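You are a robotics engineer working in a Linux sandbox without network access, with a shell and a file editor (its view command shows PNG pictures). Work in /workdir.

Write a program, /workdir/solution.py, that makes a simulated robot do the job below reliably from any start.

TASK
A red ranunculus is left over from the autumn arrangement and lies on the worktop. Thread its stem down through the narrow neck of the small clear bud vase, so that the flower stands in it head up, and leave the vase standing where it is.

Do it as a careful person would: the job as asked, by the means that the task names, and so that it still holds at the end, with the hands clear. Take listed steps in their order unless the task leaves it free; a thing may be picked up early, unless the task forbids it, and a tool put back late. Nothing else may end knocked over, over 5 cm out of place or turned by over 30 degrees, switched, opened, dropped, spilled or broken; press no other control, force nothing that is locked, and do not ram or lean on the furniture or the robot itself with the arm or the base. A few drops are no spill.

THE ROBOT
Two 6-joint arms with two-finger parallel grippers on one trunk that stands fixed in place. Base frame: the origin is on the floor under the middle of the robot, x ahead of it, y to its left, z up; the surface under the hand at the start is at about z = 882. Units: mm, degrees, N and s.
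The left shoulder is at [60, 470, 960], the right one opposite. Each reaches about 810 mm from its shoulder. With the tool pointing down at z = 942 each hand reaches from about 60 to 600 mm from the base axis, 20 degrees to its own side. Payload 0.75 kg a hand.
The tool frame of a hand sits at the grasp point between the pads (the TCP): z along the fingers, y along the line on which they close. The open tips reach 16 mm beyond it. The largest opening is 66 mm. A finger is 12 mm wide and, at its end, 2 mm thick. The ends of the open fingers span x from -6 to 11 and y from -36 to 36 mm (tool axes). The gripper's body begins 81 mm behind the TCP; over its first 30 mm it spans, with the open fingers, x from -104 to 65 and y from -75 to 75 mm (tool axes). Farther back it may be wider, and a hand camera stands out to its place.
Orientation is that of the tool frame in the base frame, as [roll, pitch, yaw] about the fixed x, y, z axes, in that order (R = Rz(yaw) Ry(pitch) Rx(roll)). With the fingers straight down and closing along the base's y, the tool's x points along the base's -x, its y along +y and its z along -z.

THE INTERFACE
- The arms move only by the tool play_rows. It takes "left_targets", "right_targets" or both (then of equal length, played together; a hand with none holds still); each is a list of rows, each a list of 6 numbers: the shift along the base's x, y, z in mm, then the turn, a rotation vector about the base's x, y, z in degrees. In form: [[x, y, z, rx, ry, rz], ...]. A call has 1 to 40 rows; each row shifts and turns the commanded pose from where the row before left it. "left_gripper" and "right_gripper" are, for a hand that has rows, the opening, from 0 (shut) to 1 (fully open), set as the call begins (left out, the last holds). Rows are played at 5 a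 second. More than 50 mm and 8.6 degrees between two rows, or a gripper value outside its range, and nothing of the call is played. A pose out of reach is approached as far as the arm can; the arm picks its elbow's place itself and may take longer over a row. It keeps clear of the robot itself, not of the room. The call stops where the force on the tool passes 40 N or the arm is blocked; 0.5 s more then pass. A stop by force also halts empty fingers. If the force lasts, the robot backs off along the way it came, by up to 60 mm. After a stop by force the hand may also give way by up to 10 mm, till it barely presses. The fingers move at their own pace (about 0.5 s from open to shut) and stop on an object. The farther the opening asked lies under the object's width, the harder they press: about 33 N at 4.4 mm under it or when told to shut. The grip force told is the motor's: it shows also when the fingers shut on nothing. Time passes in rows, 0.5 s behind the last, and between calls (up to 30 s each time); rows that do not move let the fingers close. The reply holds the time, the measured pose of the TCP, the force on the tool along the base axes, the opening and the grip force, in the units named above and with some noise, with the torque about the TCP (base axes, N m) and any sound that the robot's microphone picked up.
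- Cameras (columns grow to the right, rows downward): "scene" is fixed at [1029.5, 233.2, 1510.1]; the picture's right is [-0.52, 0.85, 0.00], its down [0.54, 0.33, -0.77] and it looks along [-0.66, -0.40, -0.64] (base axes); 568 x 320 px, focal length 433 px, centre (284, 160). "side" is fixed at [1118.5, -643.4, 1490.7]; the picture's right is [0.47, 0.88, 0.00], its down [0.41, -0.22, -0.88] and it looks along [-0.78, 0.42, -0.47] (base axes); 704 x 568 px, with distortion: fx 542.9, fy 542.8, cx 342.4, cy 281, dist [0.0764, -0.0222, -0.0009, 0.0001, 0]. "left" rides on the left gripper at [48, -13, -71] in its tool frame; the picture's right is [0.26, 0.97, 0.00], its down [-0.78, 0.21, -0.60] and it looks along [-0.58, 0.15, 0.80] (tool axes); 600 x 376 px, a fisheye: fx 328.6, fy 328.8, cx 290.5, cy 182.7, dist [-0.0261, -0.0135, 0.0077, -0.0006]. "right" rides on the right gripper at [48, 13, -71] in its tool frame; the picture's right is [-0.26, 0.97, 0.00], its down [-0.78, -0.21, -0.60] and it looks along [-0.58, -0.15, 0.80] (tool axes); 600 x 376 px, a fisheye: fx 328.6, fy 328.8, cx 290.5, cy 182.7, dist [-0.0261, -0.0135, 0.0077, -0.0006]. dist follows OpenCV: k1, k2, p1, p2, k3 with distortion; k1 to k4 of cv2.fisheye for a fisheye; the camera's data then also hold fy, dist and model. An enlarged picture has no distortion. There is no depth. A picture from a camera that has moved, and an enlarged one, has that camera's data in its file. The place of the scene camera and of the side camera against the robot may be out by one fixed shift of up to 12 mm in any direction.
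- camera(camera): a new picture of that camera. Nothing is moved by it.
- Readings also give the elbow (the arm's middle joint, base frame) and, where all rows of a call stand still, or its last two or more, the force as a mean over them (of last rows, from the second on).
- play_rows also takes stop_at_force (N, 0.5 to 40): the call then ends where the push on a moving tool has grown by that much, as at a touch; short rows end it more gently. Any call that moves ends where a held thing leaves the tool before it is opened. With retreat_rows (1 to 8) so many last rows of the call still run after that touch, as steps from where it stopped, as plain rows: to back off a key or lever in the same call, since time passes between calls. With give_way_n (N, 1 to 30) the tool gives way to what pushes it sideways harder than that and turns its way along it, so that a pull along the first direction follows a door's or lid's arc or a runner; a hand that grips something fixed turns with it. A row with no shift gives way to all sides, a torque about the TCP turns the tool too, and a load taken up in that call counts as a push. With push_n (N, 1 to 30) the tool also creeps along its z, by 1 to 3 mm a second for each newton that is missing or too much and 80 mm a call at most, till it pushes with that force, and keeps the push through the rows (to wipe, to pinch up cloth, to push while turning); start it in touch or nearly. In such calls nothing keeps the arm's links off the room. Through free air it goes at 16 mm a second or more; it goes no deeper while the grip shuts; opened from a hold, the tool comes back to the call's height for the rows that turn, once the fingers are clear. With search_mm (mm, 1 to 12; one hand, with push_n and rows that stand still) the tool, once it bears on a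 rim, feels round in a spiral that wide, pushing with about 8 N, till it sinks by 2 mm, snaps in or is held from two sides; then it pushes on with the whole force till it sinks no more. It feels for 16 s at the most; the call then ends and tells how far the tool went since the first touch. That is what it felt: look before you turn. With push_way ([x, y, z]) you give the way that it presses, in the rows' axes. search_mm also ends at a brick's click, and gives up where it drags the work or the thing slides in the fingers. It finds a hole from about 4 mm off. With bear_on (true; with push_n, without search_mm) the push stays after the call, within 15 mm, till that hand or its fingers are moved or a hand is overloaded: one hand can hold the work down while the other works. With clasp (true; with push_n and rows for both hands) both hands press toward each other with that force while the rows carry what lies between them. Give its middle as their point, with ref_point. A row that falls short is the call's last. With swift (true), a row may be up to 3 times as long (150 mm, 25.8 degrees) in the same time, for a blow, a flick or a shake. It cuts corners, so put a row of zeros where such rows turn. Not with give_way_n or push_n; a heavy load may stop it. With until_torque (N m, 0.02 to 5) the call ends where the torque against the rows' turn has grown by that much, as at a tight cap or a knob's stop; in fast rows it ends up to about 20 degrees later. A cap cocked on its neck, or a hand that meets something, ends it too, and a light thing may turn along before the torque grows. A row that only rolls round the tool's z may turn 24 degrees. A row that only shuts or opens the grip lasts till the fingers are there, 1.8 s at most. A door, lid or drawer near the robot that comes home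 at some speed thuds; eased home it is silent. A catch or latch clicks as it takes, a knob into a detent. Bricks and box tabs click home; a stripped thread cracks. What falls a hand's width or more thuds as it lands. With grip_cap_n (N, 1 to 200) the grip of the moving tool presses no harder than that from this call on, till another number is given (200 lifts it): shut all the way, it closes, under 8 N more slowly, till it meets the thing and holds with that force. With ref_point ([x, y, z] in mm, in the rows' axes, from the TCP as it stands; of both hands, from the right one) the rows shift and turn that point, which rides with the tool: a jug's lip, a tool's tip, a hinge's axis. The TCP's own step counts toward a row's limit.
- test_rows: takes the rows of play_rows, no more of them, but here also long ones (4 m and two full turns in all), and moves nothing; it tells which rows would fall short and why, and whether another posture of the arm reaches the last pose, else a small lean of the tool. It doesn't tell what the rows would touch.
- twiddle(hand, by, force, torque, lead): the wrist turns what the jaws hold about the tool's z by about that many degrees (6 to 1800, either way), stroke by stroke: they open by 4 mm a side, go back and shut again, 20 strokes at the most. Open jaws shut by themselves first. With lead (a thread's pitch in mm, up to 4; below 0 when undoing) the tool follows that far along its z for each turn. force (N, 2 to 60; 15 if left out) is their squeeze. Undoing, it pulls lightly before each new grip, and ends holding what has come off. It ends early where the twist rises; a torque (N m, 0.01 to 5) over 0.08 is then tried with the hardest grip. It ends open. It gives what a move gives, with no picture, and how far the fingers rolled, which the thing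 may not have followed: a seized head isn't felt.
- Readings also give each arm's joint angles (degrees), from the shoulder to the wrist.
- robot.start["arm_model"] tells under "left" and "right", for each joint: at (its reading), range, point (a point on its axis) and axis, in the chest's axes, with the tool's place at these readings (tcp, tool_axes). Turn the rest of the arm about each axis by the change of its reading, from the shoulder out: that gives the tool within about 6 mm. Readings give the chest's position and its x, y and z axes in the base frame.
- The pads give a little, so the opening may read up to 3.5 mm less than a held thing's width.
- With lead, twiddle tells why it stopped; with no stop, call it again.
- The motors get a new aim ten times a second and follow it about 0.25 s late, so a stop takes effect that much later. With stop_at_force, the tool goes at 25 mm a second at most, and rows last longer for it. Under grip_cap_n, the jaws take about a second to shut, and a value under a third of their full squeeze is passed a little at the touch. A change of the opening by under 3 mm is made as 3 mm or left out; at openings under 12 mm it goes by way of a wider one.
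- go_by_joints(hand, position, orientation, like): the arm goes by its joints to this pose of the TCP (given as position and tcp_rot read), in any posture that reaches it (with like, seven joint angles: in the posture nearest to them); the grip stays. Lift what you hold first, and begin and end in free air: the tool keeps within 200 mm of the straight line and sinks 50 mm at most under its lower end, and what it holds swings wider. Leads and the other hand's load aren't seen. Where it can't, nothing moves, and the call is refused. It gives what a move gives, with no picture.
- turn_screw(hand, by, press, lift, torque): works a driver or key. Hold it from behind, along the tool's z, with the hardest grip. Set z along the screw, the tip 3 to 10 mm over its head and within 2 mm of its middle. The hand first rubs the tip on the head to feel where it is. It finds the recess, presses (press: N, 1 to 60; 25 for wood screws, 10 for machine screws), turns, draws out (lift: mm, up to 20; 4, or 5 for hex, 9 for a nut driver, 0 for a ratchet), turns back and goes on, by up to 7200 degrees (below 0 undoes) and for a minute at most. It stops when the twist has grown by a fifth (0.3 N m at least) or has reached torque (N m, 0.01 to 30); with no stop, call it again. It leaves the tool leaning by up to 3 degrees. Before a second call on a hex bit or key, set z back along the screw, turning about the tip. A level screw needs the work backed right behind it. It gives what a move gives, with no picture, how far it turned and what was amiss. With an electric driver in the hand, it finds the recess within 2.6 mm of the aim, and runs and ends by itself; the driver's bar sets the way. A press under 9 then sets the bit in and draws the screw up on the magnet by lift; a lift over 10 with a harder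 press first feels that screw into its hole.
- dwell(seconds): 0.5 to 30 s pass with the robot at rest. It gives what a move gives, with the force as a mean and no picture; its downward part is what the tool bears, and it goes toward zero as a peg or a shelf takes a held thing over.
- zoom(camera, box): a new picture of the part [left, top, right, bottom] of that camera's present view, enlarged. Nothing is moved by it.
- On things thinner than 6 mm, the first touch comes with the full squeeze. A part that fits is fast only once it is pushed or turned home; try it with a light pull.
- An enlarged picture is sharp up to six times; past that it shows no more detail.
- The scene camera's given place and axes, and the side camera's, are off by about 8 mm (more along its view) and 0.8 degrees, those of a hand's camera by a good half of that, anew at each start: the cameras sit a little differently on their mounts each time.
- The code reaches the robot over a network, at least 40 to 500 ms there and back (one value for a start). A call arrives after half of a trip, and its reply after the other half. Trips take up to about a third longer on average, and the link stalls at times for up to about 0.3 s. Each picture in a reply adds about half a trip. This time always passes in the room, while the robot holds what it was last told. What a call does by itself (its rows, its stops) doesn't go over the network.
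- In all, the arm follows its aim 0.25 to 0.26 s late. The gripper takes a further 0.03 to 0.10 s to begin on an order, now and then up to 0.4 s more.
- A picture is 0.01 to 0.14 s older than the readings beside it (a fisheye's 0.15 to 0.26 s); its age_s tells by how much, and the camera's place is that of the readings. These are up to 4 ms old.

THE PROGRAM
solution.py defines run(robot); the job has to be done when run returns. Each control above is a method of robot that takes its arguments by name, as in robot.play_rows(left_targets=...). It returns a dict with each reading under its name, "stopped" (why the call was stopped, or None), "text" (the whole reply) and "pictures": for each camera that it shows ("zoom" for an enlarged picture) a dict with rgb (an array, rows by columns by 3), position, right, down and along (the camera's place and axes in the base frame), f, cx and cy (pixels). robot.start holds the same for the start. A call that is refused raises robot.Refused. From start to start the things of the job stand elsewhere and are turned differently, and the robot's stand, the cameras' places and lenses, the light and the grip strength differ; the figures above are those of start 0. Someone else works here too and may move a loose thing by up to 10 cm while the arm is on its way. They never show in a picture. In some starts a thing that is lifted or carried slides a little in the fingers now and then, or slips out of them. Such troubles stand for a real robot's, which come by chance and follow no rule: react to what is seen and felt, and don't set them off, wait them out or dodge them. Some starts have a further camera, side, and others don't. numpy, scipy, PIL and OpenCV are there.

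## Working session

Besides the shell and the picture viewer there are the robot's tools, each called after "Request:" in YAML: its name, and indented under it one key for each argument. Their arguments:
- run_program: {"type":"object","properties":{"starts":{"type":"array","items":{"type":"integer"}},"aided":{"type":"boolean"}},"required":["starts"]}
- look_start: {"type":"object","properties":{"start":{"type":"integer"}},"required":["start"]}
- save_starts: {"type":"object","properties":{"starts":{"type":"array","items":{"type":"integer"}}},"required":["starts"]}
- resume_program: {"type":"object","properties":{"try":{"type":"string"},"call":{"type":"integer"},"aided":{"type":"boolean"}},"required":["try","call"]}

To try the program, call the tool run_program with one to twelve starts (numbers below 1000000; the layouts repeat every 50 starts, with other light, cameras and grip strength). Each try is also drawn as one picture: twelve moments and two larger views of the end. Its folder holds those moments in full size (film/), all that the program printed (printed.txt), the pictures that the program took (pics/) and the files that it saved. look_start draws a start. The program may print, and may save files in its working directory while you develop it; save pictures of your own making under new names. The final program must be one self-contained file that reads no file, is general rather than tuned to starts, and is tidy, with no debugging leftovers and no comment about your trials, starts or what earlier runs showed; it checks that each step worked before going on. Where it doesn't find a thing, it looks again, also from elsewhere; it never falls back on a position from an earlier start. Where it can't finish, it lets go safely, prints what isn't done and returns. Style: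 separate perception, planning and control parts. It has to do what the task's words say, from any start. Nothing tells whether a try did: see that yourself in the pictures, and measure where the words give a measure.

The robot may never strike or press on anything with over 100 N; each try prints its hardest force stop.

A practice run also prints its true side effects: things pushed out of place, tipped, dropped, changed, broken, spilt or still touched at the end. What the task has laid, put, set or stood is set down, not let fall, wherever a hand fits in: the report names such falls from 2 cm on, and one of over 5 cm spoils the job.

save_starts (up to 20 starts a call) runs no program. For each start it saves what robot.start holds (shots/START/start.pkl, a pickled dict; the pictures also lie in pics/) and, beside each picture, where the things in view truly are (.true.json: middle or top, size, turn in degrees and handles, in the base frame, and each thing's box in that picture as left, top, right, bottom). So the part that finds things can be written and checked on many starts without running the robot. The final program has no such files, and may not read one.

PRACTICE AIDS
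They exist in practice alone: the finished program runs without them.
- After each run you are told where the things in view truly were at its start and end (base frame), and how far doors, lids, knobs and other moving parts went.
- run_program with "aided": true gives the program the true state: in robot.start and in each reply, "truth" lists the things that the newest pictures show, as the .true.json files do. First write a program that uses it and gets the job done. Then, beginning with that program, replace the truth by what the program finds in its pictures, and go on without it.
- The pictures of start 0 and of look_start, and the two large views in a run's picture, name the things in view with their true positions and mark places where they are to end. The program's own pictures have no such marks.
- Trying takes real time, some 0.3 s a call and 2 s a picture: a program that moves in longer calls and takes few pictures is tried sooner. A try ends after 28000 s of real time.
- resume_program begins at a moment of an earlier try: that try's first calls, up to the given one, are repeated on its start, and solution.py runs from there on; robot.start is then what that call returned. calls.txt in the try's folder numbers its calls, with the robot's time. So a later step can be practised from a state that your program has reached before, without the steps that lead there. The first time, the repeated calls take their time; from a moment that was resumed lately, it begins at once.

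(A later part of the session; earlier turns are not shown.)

Request:
run_program:
  starts: [112,108,66,68,73,79,83,86,78,80]

```text
start 112: the program ran to its end; ended at 132 s after 76 calls; force stops 0; side effects: none; picture: runs/030_start112/film.png
truly, at the start (base frame, mm): ranunculus middle [460.0, -81.0, 893.0], turned 115.0 degrees; bud vase top [344.0, 77.0, 892.0], turned -104.0 degrees; bud vase middle [344.0, 77.0, 955.0], turned -104.0 degrees; food waste caddy handle middle [386.0, 250.0, 1033.0], turned to -94.0 degrees (shut -94.0, open 94.0); food waste caddy lid middle [481.0, 250.0, 1075.0], turned to -0.0 degrees (shut 0.0, open 108.0); food waste caddy middle [480.0, 250.0, 974.0], turned 90.0 degrees
truly, at the end (base frame, mm): ranunculus middle [351.0, 74.0, 999.0], turned 64.0 degrees; bud vase top [344.0, 77.0, 892.0], turned -104.0 degrees; food waste caddy handle middle [386.0, 250.0, 1033.0], turned to -94.0 degrees (shut -94.0, open 94.0); food waste caddy lid middle [481.0, 250.0, 1075.0], turned to -0.0 degrees (shut 0.0, open 108.0); food waste caddy middle [480.0, 250.0, 974.0], turned 90.0 degrees
truly, parts that move: food waste caddy handle turns from -94 (shut) to 94 (open) degrees: -94 at the start, -94 to -94 on the way, -94 at the end; food waste caddy lid turns from 0 (shut) to 108 (open) degrees: -0 at the start, -0 to -0 on the way, -0 at the end; leaf mist bottle trigger turns from 0 (shut) to 20 (open) degrees: -0 at the start, -0 to -0 on the way, -0 at the end
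['plan right 0 0 None', 'The flower stands in the vase.']

start 108: the program ran to its end; ended at 129 s after 75 calls; force stops 0; side effects: none; picture: runs/030_start108/film.png
truly, at the start (base frame, mm): ranunculus middle [460.0, -31.0, 893.0], turned 115.0 degrees; bud vase top [407.0, 114.0, 892.0], turned 34.0 degrees; food waste caddy handle middle [386.0, 300.0, 1033.0], turned to -94.0 degrees (shut -94.0, open 94.0); bud vase middle [407.0, 114.0, 955.0], turned 34.0 degrees; food waste caddy lid middle [481.0, 300.0, 1075.0], turned to -0.0 degrees (shut 0.0, open 108.0); food waste caddy middle [480.0, 300.0, 974.0], turned 90.0 degrees
truly, at the end (base frame, mm): ranunculus middle [413.0, 111.0, 998.0], turned 67.0 degrees; bud vase top [407.0, 114.0, 892.0], turned 34.0 degrees; food waste caddy handle middle [386.0, 300.0, 1033.0], turned to -94.0 degrees (shut -94.0, open 94.0); food waste caddy lid middle [481.0, 300.0, 1075.0], turned to -0.0 degrees (shut 0.0, open 108.0); food waste caddy middle [480.0, 300.0, 974.0], turned 90.0 degrees
truly, parts that move: food waste caddy handle turns from -94 (shut) to 94 (open) degrees: -94 at the start, -94 to -94 on the way, -94 at the end; food waste caddy lid turns from 0 (shut) to 108 (open) degrees: -0 at the start, -0 to -0 on the way, -0 at the end; leaf mist bottle trigger turns from 0 (shut) to 20 (open) degrees: -0 at the start, -0 to -0 on the way, -0 at the end
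['plan right 0 -15 None', 'The flower stands in the vase.']

start 66: the program ran to its end; ended at 208 s after 122 calls; force stops 0; side effects: none; picture: runs/030_start66/film.png
truly, at the start (base frame, mm): ranunculus middle [510.0, -31.0, 893.0], turned 115.0 degrees; bud vase top [573.0, 116.0, 892.0], turned 93.0 degrees; food waste caddy handle middle [436.0, 300.0, 1033.0], turned to -94.0 degrees (shut -94.0, open 94.0); food waste caddy lid middle [531.0, 300.0, 1075.0], turned to -0.0 degrees (shut 0.0, open 108.0); food waste caddy middle [530.0, 300.0, 974.0], turned 90.0 degrees; bud vase middle [573.0, 116.0, 955.0], turned 93.0 degrees
truly, at the end (base frame, mm): ranunculus middle [566.0, 112.0, 999.0], turned -69.0 degrees; bud vase top [573.0, 116.0, 892.0], turned 93.0 degrees; food waste caddy handle middle [436.0, 300.0, 1033.0], turned to -94.0 degrees (shut -94.0, open 94.0); food waste caddy lid middle [531.0, 300.0, 1075.0], turned to -0.0 degrees (shut 0.0, open 108.0); food waste caddy middle [530.0, 300.0, 974.0], turned 90.0 degrees
truly, parts that move: food waste caddy handle turns from -94 (shut) to 94 (open) degrees: -94 at the start, -94 to -94 on the way, -94 at the end; food waste caddy lid turns from 0 (shut) to 108 (open) degrees: -0 at the start, -0 to -0 on the way, -0 at the end; leaf mist bottle trigger turns from 0 (shut) to 20 (open) degrees: -0 at the start, -0 to -0 on the way, -0 at the end
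['plan left 30 15 None', 'arting over: the flower is harder to reach than it seemed.', 'plan right 0 -28 [-25.  50.   0.]', 'plan left 25 0 None', 'The flower stands in the vase.']

start 68: the program ran to its end; ended at 97 s after 64 calls; force stops 0; side effects: none; picture: runs/030_start68/film.png
truly, at the start (base frame, mm): ranunculus middle [460.0, -31.0, 893.0], turned 115.0 degrees; bud vase top [512.0, 125.0, 892.0], turned -87.0 degrees; food waste caddy handle middle [386.0, 300.0, 1033.0], turned to -94.0 degrees (shut -94.0, open 94.0); food waste caddy lid middle [481.0, 300.0, 1075.0], turned to -0.0 degrees (shut 0.0, open 108.0); food waste caddy middle [480.0, 300.0, 974.0], turned 90.0 degrees; bud vase middle [512.0, 125.0, 955.0], turned -87.0 degrees
truly, at the end (base frame, mm): ranunculus middle [509.0, 117.0, 999.0], turned -31.0 degrees; bud vase top [512.0, 125.0, 892.0], turned -87.0 degrees; food waste caddy handle middle [386.0, 300.0, 1033.0], turned to -94.0 degrees (shut -94.0, open 94.0); food waste caddy lid middle [481.0, 300.0, 1075.0], turned to -0.0 degrees (shut 0.0, open 108.0); food waste caddy middle [480.0, 300.0, 974.0], turned 90.0 degrees
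truly, parts that move: food waste caddy handle turns from -94 (shut) to 94 (open) degrees: -94 at the start, -94 to -94 on the way, -94 at the end; food waste caddy lid turns from 0 (shut) to 108 (open) degrees: -0 at the start, -0 to -0 on the way, -0 at the end; leaf mist bottle trigger turns from 0 (shut) to 20 (open) degrees: -0 at the start, -0 to -0 on the way, -0 at the end
['plan left 30 0 None', 'The flower stands in the vase.']

start 73: the program ran to its end; ended at 202 s after 104 calls; force stops 0; side effects: none; picture: runs/030_start73/film.png
truly, at the start (base frame, mm): ranunculus middle [510.0, -31.0, 893.0], turned 115.0 degrees; bud vase top [549.0, 108.0, 892.0], turned 18.0 degrees; food waste caddy handle middle [436.0, 300.0, 1033.0], turned to -94.0 degrees (shut -94.0, open 94.0); food waste caddy lid middle [531.0, 300.0, 1075.0], turned to -0.0 degrees (shut 0.0, open 108.0); food waste caddy middle [530.0, 300.0, 974.0], turned 90.0 degrees; bud vase middle [549.0, 108.0, 955.0], turned 18.0 degrees
truly, at the end (base frame, mm): ranunculus middle [554.0, 103.0, 998.0], turned 44.0 degrees; bud vase top [549.0, 108.0, 892.0], turned 18.0 degrees; food waste caddy handle middle [436.0, 300.0, 1033.0], turned to -94.0 degrees (shut -94.0, open 94.0); food waste caddy lid middle [531.0, 300.0, 1075.0], turned to -0.0 degrees (shut 0.0, open 108.0); food waste caddy middle [530.0, 300.0, 974.0], turned 90.0 degrees
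truly, parts that move: food waste caddy handle turns from -94 (shut) to 94 (open) degrees: -94 at the start, -94 to -94 on the way, -94 at the end; food waste caddy lid turns from 0 (shut) to 108 (open) degrees: -0 at the start, -0 to -0 on the way, -0 at the end; leaf mist bottle trigger turns from 0 (shut) to 20 (open) degrees: -0 at the start, -0 to -0 on the way, -0 at the end
['plan right 0 -28 [-25.  25.   0.]', 'plan left 30 0 None', 'The flower stands in the vase.']

start 79: the program ran to its end; ended at 145 s after 84 calls; force stops 0; side effects: none; picture: runs/030_start79/film.png
truly, at the start (base frame, mm): ranunculus middle [460.0, -81.0, 893.0], turned 115.0 degrees; bud vase top [573.0, 63.0, 892.0], turned 163.0 degrees; food waste caddy handle middle [386.0, 250.0, 1033.0], turned to -94.0 degrees (shut -94.0, open 94.0); food waste caddy lid middle [481.0, 250.0, 1075.0], turned to -0.0 degrees (shut 0.0, open 108.0); food waste caddy middle [480.0, 250.0, 974.0], turned 90.0 degrees; bud vase middle [573.0, 63.0, 955.0], turned 163.0 degrees
truly, at the end (base frame, mm): ranunculus middle [580.0, 62.0, 998.0], turned 85.0 degrees; bud vase top [573.0, 63.0, 892.0], turned 163.0 degrees; food waste caddy handle middle [386.0, 250.0, 1033.0], turned to -94.0 degrees (shut -94.0, open 94.0); food waste caddy lid middle [481.0, 250.0, 1075.0], turned to -0.0 degrees (shut 0.0, open 108.0); food waste caddy middle [480.0, 250.0, 974.0], turned 90.0 degrees
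truly, parts that move: food waste caddy handle turns from -94 (shut) to 94 (open) degrees: -94 at the start, -94 to -94 on the way, -94 at the end; food waste caddy lid turns from 0 (shut) to 108 (open) degrees: -0 at the start, -0 to -0 on the way, -0 at the end; leaf mist bottle trigger turns from 0 (shut) to 20 (open) degrees: -0 at the start, -0 to -0 on the way, -0 at the end
['plan right 0 0 None', 'The flower stands in the vase.']

start 83: the program ran to its end; ended at 179 s after 111 calls; force stops 0; side effects: none; picture: runs/030_start83/film.png
truly, at the start (base frame, mm): ranunculus middle [510.0, -81.0, 893.0], turned 115.0 degrees; bud vase top [593.0, 67.0, 892.0], turned -66.0 degrees; food waste caddy handle middle [436.0, 250.0, 1033.0], turned to -94.0 degrees (shut -94.0, open 94.0); food waste caddy lid middle [531.0, 250.0, 1075.0], turned to -0.0 degrees (shut 0.0, open 108.0); food waste caddy middle [530.0, 250.0, 974.0], turned 90.0 degrees; bud vase middle [593.0, 67.0, 955.0], turned -66.0 degrees
truly, at the end (base frame, mm): ranunculus middle [599.0, 61.0, 999.0], turned 32.0 degrees; bud vase top [593.0, 67.0, 892.0], turned -66.0 degrees; food waste caddy handle middle [436.0, 250.0, 1033.0], turned to -94.0 degrees (shut -94.0, open 94.0); food waste caddy lid middle [531.0, 250.0, 1075.0], turned to -0.0 degrees (shut 0.0, open 108.0); food waste caddy middle [530.0, 250.0, 974.0], turned 90.0 degrees
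truly, parts that move: food waste caddy handle turns from -94 (shut) to 94 (open) degrees: -94 at the start, -94 to -94 on the way, -94 at the end; food waste caddy lid turns from 0 (shut) to 108 (open) degrees: -0 at the start, -0 to -0 on the way, -0 at the end; leaf mist bottle trigger turns from 0 (shut) to 20 (open) degrees: -0 at the start, -0 to -0 on the way, -0 at the end
['plan right 0 -15 None', 'Starting over: the vase cannot be reached with this hold.', 'plan right 0 -15 None', 'The flower stands in the vase.']

start 86: the program ran to its end; ended at 133 s after 82 calls; force stops 0; side effects: none; picture: runs/030_start86/film.png
truly, at the start (base frame, mm): ranunculus middle [460.0, 19.0, 893.0], turned 115.0 degrees; bud vase top [511.0, 194.0, 892.0], turned 0.0 degrees; food waste caddy handle middle [386.0, 350.0, 1033.0], turned to -94.0 degrees (shut -94.0, open 94.0); food waste caddy lid middle [481.0, 350.0, 1075.0], turned to -0.0 degrees (shut 0.0, open 108.0); food waste caddy middle [480.0, 350.0, 974.0], turned 90.0 degrees; bud vase middle [511.0, 194.0, 955.0], turned 0.0 degrees
truly, at the end (base frame, mm): ranunculus middle [506.0, 188.0, 998.0], turned -34.0 degrees; bud vase top [511.0, 194.0, 892.0], turned -1.0 degrees; food waste caddy handle middle [386.0, 350.0, 1033.0], turned to -94.0 degrees (shut -94.0, open 94.0); food waste caddy lid middle [481.0, 350.0, 1075.0], turned to -0.0 degrees (shut 0.0, open 108.0); food waste caddy middle [480.0, 350.0, 974.0], turned 90.0 degrees
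truly, parts that move: food waste caddy handle turns from -94 (shut) to 94 (open) degrees: -94 at the start, -94 to -94 on the way, -94 at the end; food waste caddy lid turns from 0 (shut) to 108 (open) degrees: -0 at the start, -0 to -0 on the way, -0 at the end; leaf mist bottle trigger turns from 0 (shut) to 20 (open) degrees: -0 at the start, -0 to -0 on the way, -0 at the end
['plan left 18 0 None', 'The flower stands in the vase.']

start 78: the program ran to its end; ended at 109 s after 66 calls; force stops 0; side effects: none; picture: runs/030_start78/film.png
truly, at the start (base frame, mm): ranunculus middle [510.0, -81.0, 893.0], turned 115.0 degrees; bud vase top [399.0, 72.0, 892.0], turned -78.0 degrees; bud vase middle [399.0, 72.0, 955.0], turned -78.0 degrees; food waste caddy handle middle [436.0, 250.0, 1033.0], turned to -94.0 degrees (shut -94.0, open 94.0); food waste caddy lid middle [531.0, 250.0, 1075.0], turned to -0.0 degrees (shut 0.0, open 108.0); food waste caddy middle [530.0, 250.0, 974.0], turned 90.0 degrees
truly, at the end (base frame, mm): ranunculus middle [407.0, 72.0, 998.0], turned 75.0 degrees; bud vase top [399.0, 72.0, 892.0], turned -77.0 degrees; food waste caddy handle middle [436.0, 250.0, 1033.0], turned to -94.0 degrees (shut -94.0, open 94.0); food waste caddy lid middle [531.0, 250.0, 1075.0], turned to -0.0 degrees (shut 0.0, open 108.0); food waste caddy middle [530.0, 250.0, 974.0], turned 90.0 degrees
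truly, parts that move: food waste caddy handle turns from -94 (shut) to 94 (open) degrees: -94 at the start, -94 to -94 on the way, -94 at the end; food waste caddy lid turns from 0 (shut) to 108 (open) degrees: -0 at the start, -0 to -0 on the way, -0 at the end; leaf mist bottle trigger turns from 0 (shut) to 20 (open) degrees: -0 at the start, -0 to -0 on the way, -0 at the end
['plan right 0 -15 None', 'The flower stands in the vase.']

start 80: the program ran to its end; ended at 151 s after 89 calls; force stops 0; side effects: none; picture: runs/030_start80/film.png
truly, at the start (base frame, mm): ranunculus middle [460.0, -81.0, 893.0], turned 115.0 degrees; bud vase top [459.0, 79.0, 892.0], turned 177.0 degrees; food waste caddy handle middle [386.0, 250.0, 1033.0], turned to -94.0 degrees (shut -94.0, open 94.0); bud vase middle [459.0, 79.0, 955.0], turned 177.0 degrees; food waste caddy lid middle [481.0, 250.0, 1075.0], turned to -0.0 degrees (shut 0.0, open 108.0); food waste caddy middle [480.0, 250.0, 974.0], turned 90.0 degrees
truly, at the end (base frame, mm): ranunculus middle [465.0, 75.0, 998.0], turned 61.0 degrees; bud vase top [459.0, 79.0, 892.0], turned 177.0 degrees; food waste caddy handle middle [386.0, 250.0, 1033.0], turned to -94.0 degrees (shut -94.0, open 94.0); food waste caddy lid middle [481.0, 250.0, 1075.0], turned to -0.0 degrees (shut 0.0, open 108.0); food waste caddy middle [480.0, 250.0, 974.0], turned 90.0 degrees
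truly, parts that move: food waste caddy handle turns from -94 (shut) to 94 (open) degrees: -94 at the start, -94 to -94 on the way, -94 at the end; food waste caddy lid turns from 0 (shut) to 108 (open) degrees: -0 at the start, -0 to -0 on the way, -0 at the end; leaf mist bottle trigger turns from 0 (shut) to 20 (open) degrees: -0 at the start, -0 to -0 on the way, -0 at the end
['plan right 0 0 None', 'The flower stands in the vase.']
```

```bash
cd /workdir && ls && ls runs | tail -5 && cat tools/brief.sh && tools/brief.sh runs/030_*
```

```text
__pycache__
pics
runs
shots
solution.py
src
src_v1
src_v2
start0
tools
view
030_start78
030_start79
030_start80
030_start83
030_start86
#!/bin/bash
for d in "$@"; do echo "$(basename $d) al$(grep -o "along [-0-9.]*" $d/log.txt | tail -1 | cut -c6-) pads $(grep -o "pads [0-9]*" $d/log.txt | awk '{print $2}' | head -4| tr '\n' ' ') hold $(grep -o "hold [0-9]*" $d/log.txt | awk '{print $2}' | head -7| tr '\n' ' ') off $(grep -o "off [0-9.]* hold" $d/log.txt | awk '{print $2}' | head -8| tr '\n' ' ') $(grep -o "strays.*" $d/log.txt | tr -s ' ' | tr '\n' ' ') $(grep -o "final end.*" $d/log.txt | tr -s ' '| tail -1)"; done
030_start108 al -2.5 pads 27 27  hold 103 100 101 101 101  off 3.3 0.3 1.0 0.8 1.9  strays [0.1 0.8 1.4]  final end [ 15. -18.5 10.5] off 4.5 head [1, 1, 1]
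030_start112 al 1.3 pads 27 27  hold 93 90 88 87 88 88  off 23.2 3.4 1.9 2.6 2.1 3.2  strays [0.6 0.5]  final end [ 14.5 -20. 23.6] off 6.4 head [1, 1]
030_start66 al 2.5 pads 27 10 8  hold 96 96 96 96 96  off 4.2 0.1 2.1 3.0 1.2  strays [0.6 0.8]  final end [-21.1 -11.3 23.6] off 3.1 head [1, 1, 1]
030_start68 al 1.0 pads 27 27  hold 102 100 100 100 100  off 1.2 0.4 2.5 0.6 1.4  strays [0.9 1. ]  final end [-15.8 -12. 17.2] off 8.3 head [1, 1]
030_start73 al 0.6 pads 10 21 13  hold 116 114 114 114 114  off 10.1 1.9 1.6 3.7 2.0  strays [1. 0.1]  final end [ 5. -21.8 24. ] off 5.8 head [1, 1]
030_start78 al 0.7 pads 27 27  hold 89 86 86 86 86  off 10.6 2.3 2.4 2.3 1.7  strays [0.5 0. ]  final end [23.8 -5.1 27.2] off 3.7 head [1, 1]
030_start79 al 1.2 pads 27 27  hold 106 100 103 102 102 102 102  off 12.7 8.3 3.2 2.1 0.3 2.3 3.1  strays [2. 2.5 inf]  final end [ 17.6 -13.2 24.3] off 4.1 head [1, 1]
030_start80 al 1.0 pads 8 7  hold 117 109 107 107 107 107  off 12.4 4.6 0.4 2.4 1.6 2.2  strays [1.2 inf 1. ]  final end [ 12.5 -21.5 12.6] off 4.4 head [1, 1, 1]
030_start83 al -1.9 pads 27 27 27 27  hold 90 89 92 92 92 92  off 10.7 3.6 0.9 1.5 1.8 1.8  strays [0.8 1.7 2. ]  final end [ 13.5 -20.5 20.1] off 5.8 head [1, 1, 1]
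030_start86 al 0.8 pads 12 13  hold 115 116 115 115 115 115  off 14.8 3.2 0.3 2.2 2.7 2.3  strays [1.9 2.1]  final end [-19.2 -9. 22.9] off 4.4 head [1, 1]
```

```bash
cd /workdir && wc -l src/*.py && cat src/a_head.py
```

```text
  179 src/a_head.py
  510 src/b_see.py
  443 src/c_plan.py
  242 src/d_ctrl.py
  509 src/e_job.py
   15 src/x_body.py
   72 src/x_collect.py
   35 src/x_pre.py
 2005 total
"""Thread a ranunculus that lies on the worktop into a bud vase.

One hand takes the bare stem just under the leaves and stands it upright over the vase. The other
hand's camera and the fixed cameras measure the stem against the vase's mouth, so that the
errors of arms and cameras cancel, and the stem is fed down the neck along its own curve.

Parts: geometry, perception, planning, control, and the job that ties them together.
Lengths are in mm, in the base frame unless a name says otherwise.
"""
import copy
import itertools
from dataclasses import dataclass, field, replace
from functools import cached_property

import cv2
import numpy as np
from scipy import ndimage
from scipy.optimize import least_squares
from scipy.spatial import ConvexHull
from scipy.spatial.transform import Rotation

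TABLE_Z = 880.0
WORKTOP_X, WORKTOP_Y = (220.0, 760.0), (-400.0, 520.0)      # the part in front of the arms

STEM_LENGTH = 167.0                 # from the cut end to the sepals
STEM_RADIUS = 2.3
LEAVES_FROM = 116.0                 # where the leaves spread from the stem
RESTING_DEPTH = 125.0               # how much stem is in the vase once the leaves lie in its mouth
HEAD_RADIUS = 24.0
HEAD_MIDDLE = 13.0                  # beyond the sepals
SEPAL_HEIGHT = 20.5                 # over the worktop, where the flower lies on its petals

VASE_HEIGHT = 149.0
VASE_FLOOR = 11.0
VASE_RADIUS = 34.5
RIM_RADII = (10.0, 12.2)
VASE_OUTLINE = np.array([[0, 34.5], [39, 34.5], [50, 30.5], [66, 19.5], [79, 11], [86, 9.7], [132, 9.7], [149, 12]])

CADDY_HALF = np.array([97.0, 109.0])
CADDY_HEIGHT = 200.0
CADDY_CORNER = 30.0

UP = np.array([0.0, 0.0, 1.0])


# ======================================================================================
# Geometry
# ======================================================================================

def norm(v):
    return np.linalg.norm(v, axis=-1)


def unit(v):
    return v / norm(v)[..., None]


def turn(vector):
    """Rotation matrices for rotation vectors in radians, of any leading shape."""
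    vector = np.asarray(vector, float)
    return Rotation.from_rotvec(vector.reshape(-1, 3)).as_matrix().reshape(vector.shape + (3,))


def about(axis, angle):
    return turn(np.asarray(angle, float)[..., None] * np.asarray(axis, float))


def turn_between(a, b):
    """The least rotation that takes direction a to direction b."""
    axis = np.cross(unit(a), unit(b))
    return turn(axis * np.arctan2(norm(axis), unit(a) @ unit(b)) / max(norm(axis), 1e-9))


def rotvec(matrix):
    return Rotation.from_matrix(matrix).as_rotvec()


def box_distance(points, low, high):
    outside = np.maximum(low - points, points - high)
    return norm(np.maximum(outside, 0)) + np.minimum(outside.max(-1), 0)


def grid(*axes):
    return np.stack(np.meshgrid(*axes, indexing="ij"), -1).reshape(-1, len(axes))


@dataclass
class Pose:
    """A frame, or a stack of frames: origin p and axes R (as columns)."""
    p: np.ndarray
    R: np.ndarray

    def __getitem__(self, index):
        return Pose(self.p[index], self.R[index])

    def to_world(self, points):
        return points @ np.swapaxes(self.R, -1, -2) + (self.p[..., None, :] if np.ndim(points) > 1 else self.p)

    def to_local(self, points):
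        return (points - (self.p[..., None, :] if np.ndim(points) > 1 else self.p)) @ self.R

    def shifted(self, by):
        return Pose(self.p + by, self.R)

    @staticmethod
    def stack(poses):
        return Pose(np.array([pose.p for pose in poses]), np.array([pose.R for pose in poses]))


@dataclass
class Stem:
    """The flower as a parabola through the cut end, the middle of the stem and the sepals."""
    nodes: np.ndarray

    def at(self, s):
        """Points at the distances s from the cut end."""
        t = np.asarray(s, float)[..., None] / STEM_LENGTH
        end, middle, sepals = self.nodes
        return end * (1 - t) * (1 - 2 * t) + middle * 4 * t * (1 - t) + sepals * t * (2 * t - 1)

    def tangent(self, s):
        return unit(self.at(s + 1.0) - self.at(s - 1.0))

    @property
    def head(self):
        return self.nodes[2] + HEAD_MIDDLE * self.tangent(STEM_LENGTH)

    @property
    def p(self):
        """The point that stands for the flower's place."""
        return self.at(LEAVES_FROM)

    @property
    def bow(self):
        return self.nodes[1] - (self.nodes[0] + self.nodes[2]) / 2

    @property
    def lying(self):
        """The arguments of lying_nodes for a flower on the worktop."""
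        ahead = unit((self.nodes[2] - self.nodes[0]) * [1, 1, 0])
        return np.r_[self.nodes[2, :2], np.arctan2(ahead[1], ahead[0]), self.bow @ np.cross(UP, ahead)]

    def place_at_height(self, z):
        """How far from its cut end an upright stem crosses a level."""
        s = np.linspace(-60, STEM_LENGTH + 60, 100)
        return np.interp(z, self.at(s)[:, 2], s)

    def shifted(self, by):
        return Stem(self.nodes + by)

    def slid(self, by):
        """The same curve, with the flower so much farther along it."""
        return Stem(self.at(by + np.linspace(0, STEM_LENGTH, 3)))

    def moved(self, moves):
        """The lying flower after a move (x, y, heading) of its sepals, or after each of a stack of them."""
        x, y, heading, bow = self.lying
        return Stem(np.moveaxis(lying_nodes(*(moves + [x, y, heading]).T, bow), -2, 0))

    def balls(self):
        centres = np.vstack([self.at(np.linspace(0, STEM_LENGTH - 15, 9)), self.head])
        return centres, np.r_[np.full(9, 4.0), HEAD_RADIUS]

    def seen_from(self, pose):
        return Stem(pose.to_local(self.nodes))

    def carried_by(self, pose):
        return Stem(pose.to_world(self.nodes))


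def lying_nodes(x, y, heading, bow):
    """Stem nodes of flowers that rest on their petals and their cut end, the sepals over x, y."""
    x, y, heading, bow = np.broadcast_arrays(x, y, heading, bow)
    zero = np.zeros(x.shape)
    ahead = np.stack([np.cos(heading), np.sin(heading), zero], -1)
    sepals = np.stack([x, y, zero + TABLE_Z + SEPAL_HEIGHT], -1)
    end = sepals - ahead * (STEM_LENGTH - 2.5) - UP * (SEPAL_HEIGHT - STEM_RADIUS)
    middle = (end + sepals) / 2 + np.cross(UP, ahead) * bow[..., None]
    return np.stack([end, middle, sepals], -2)
```

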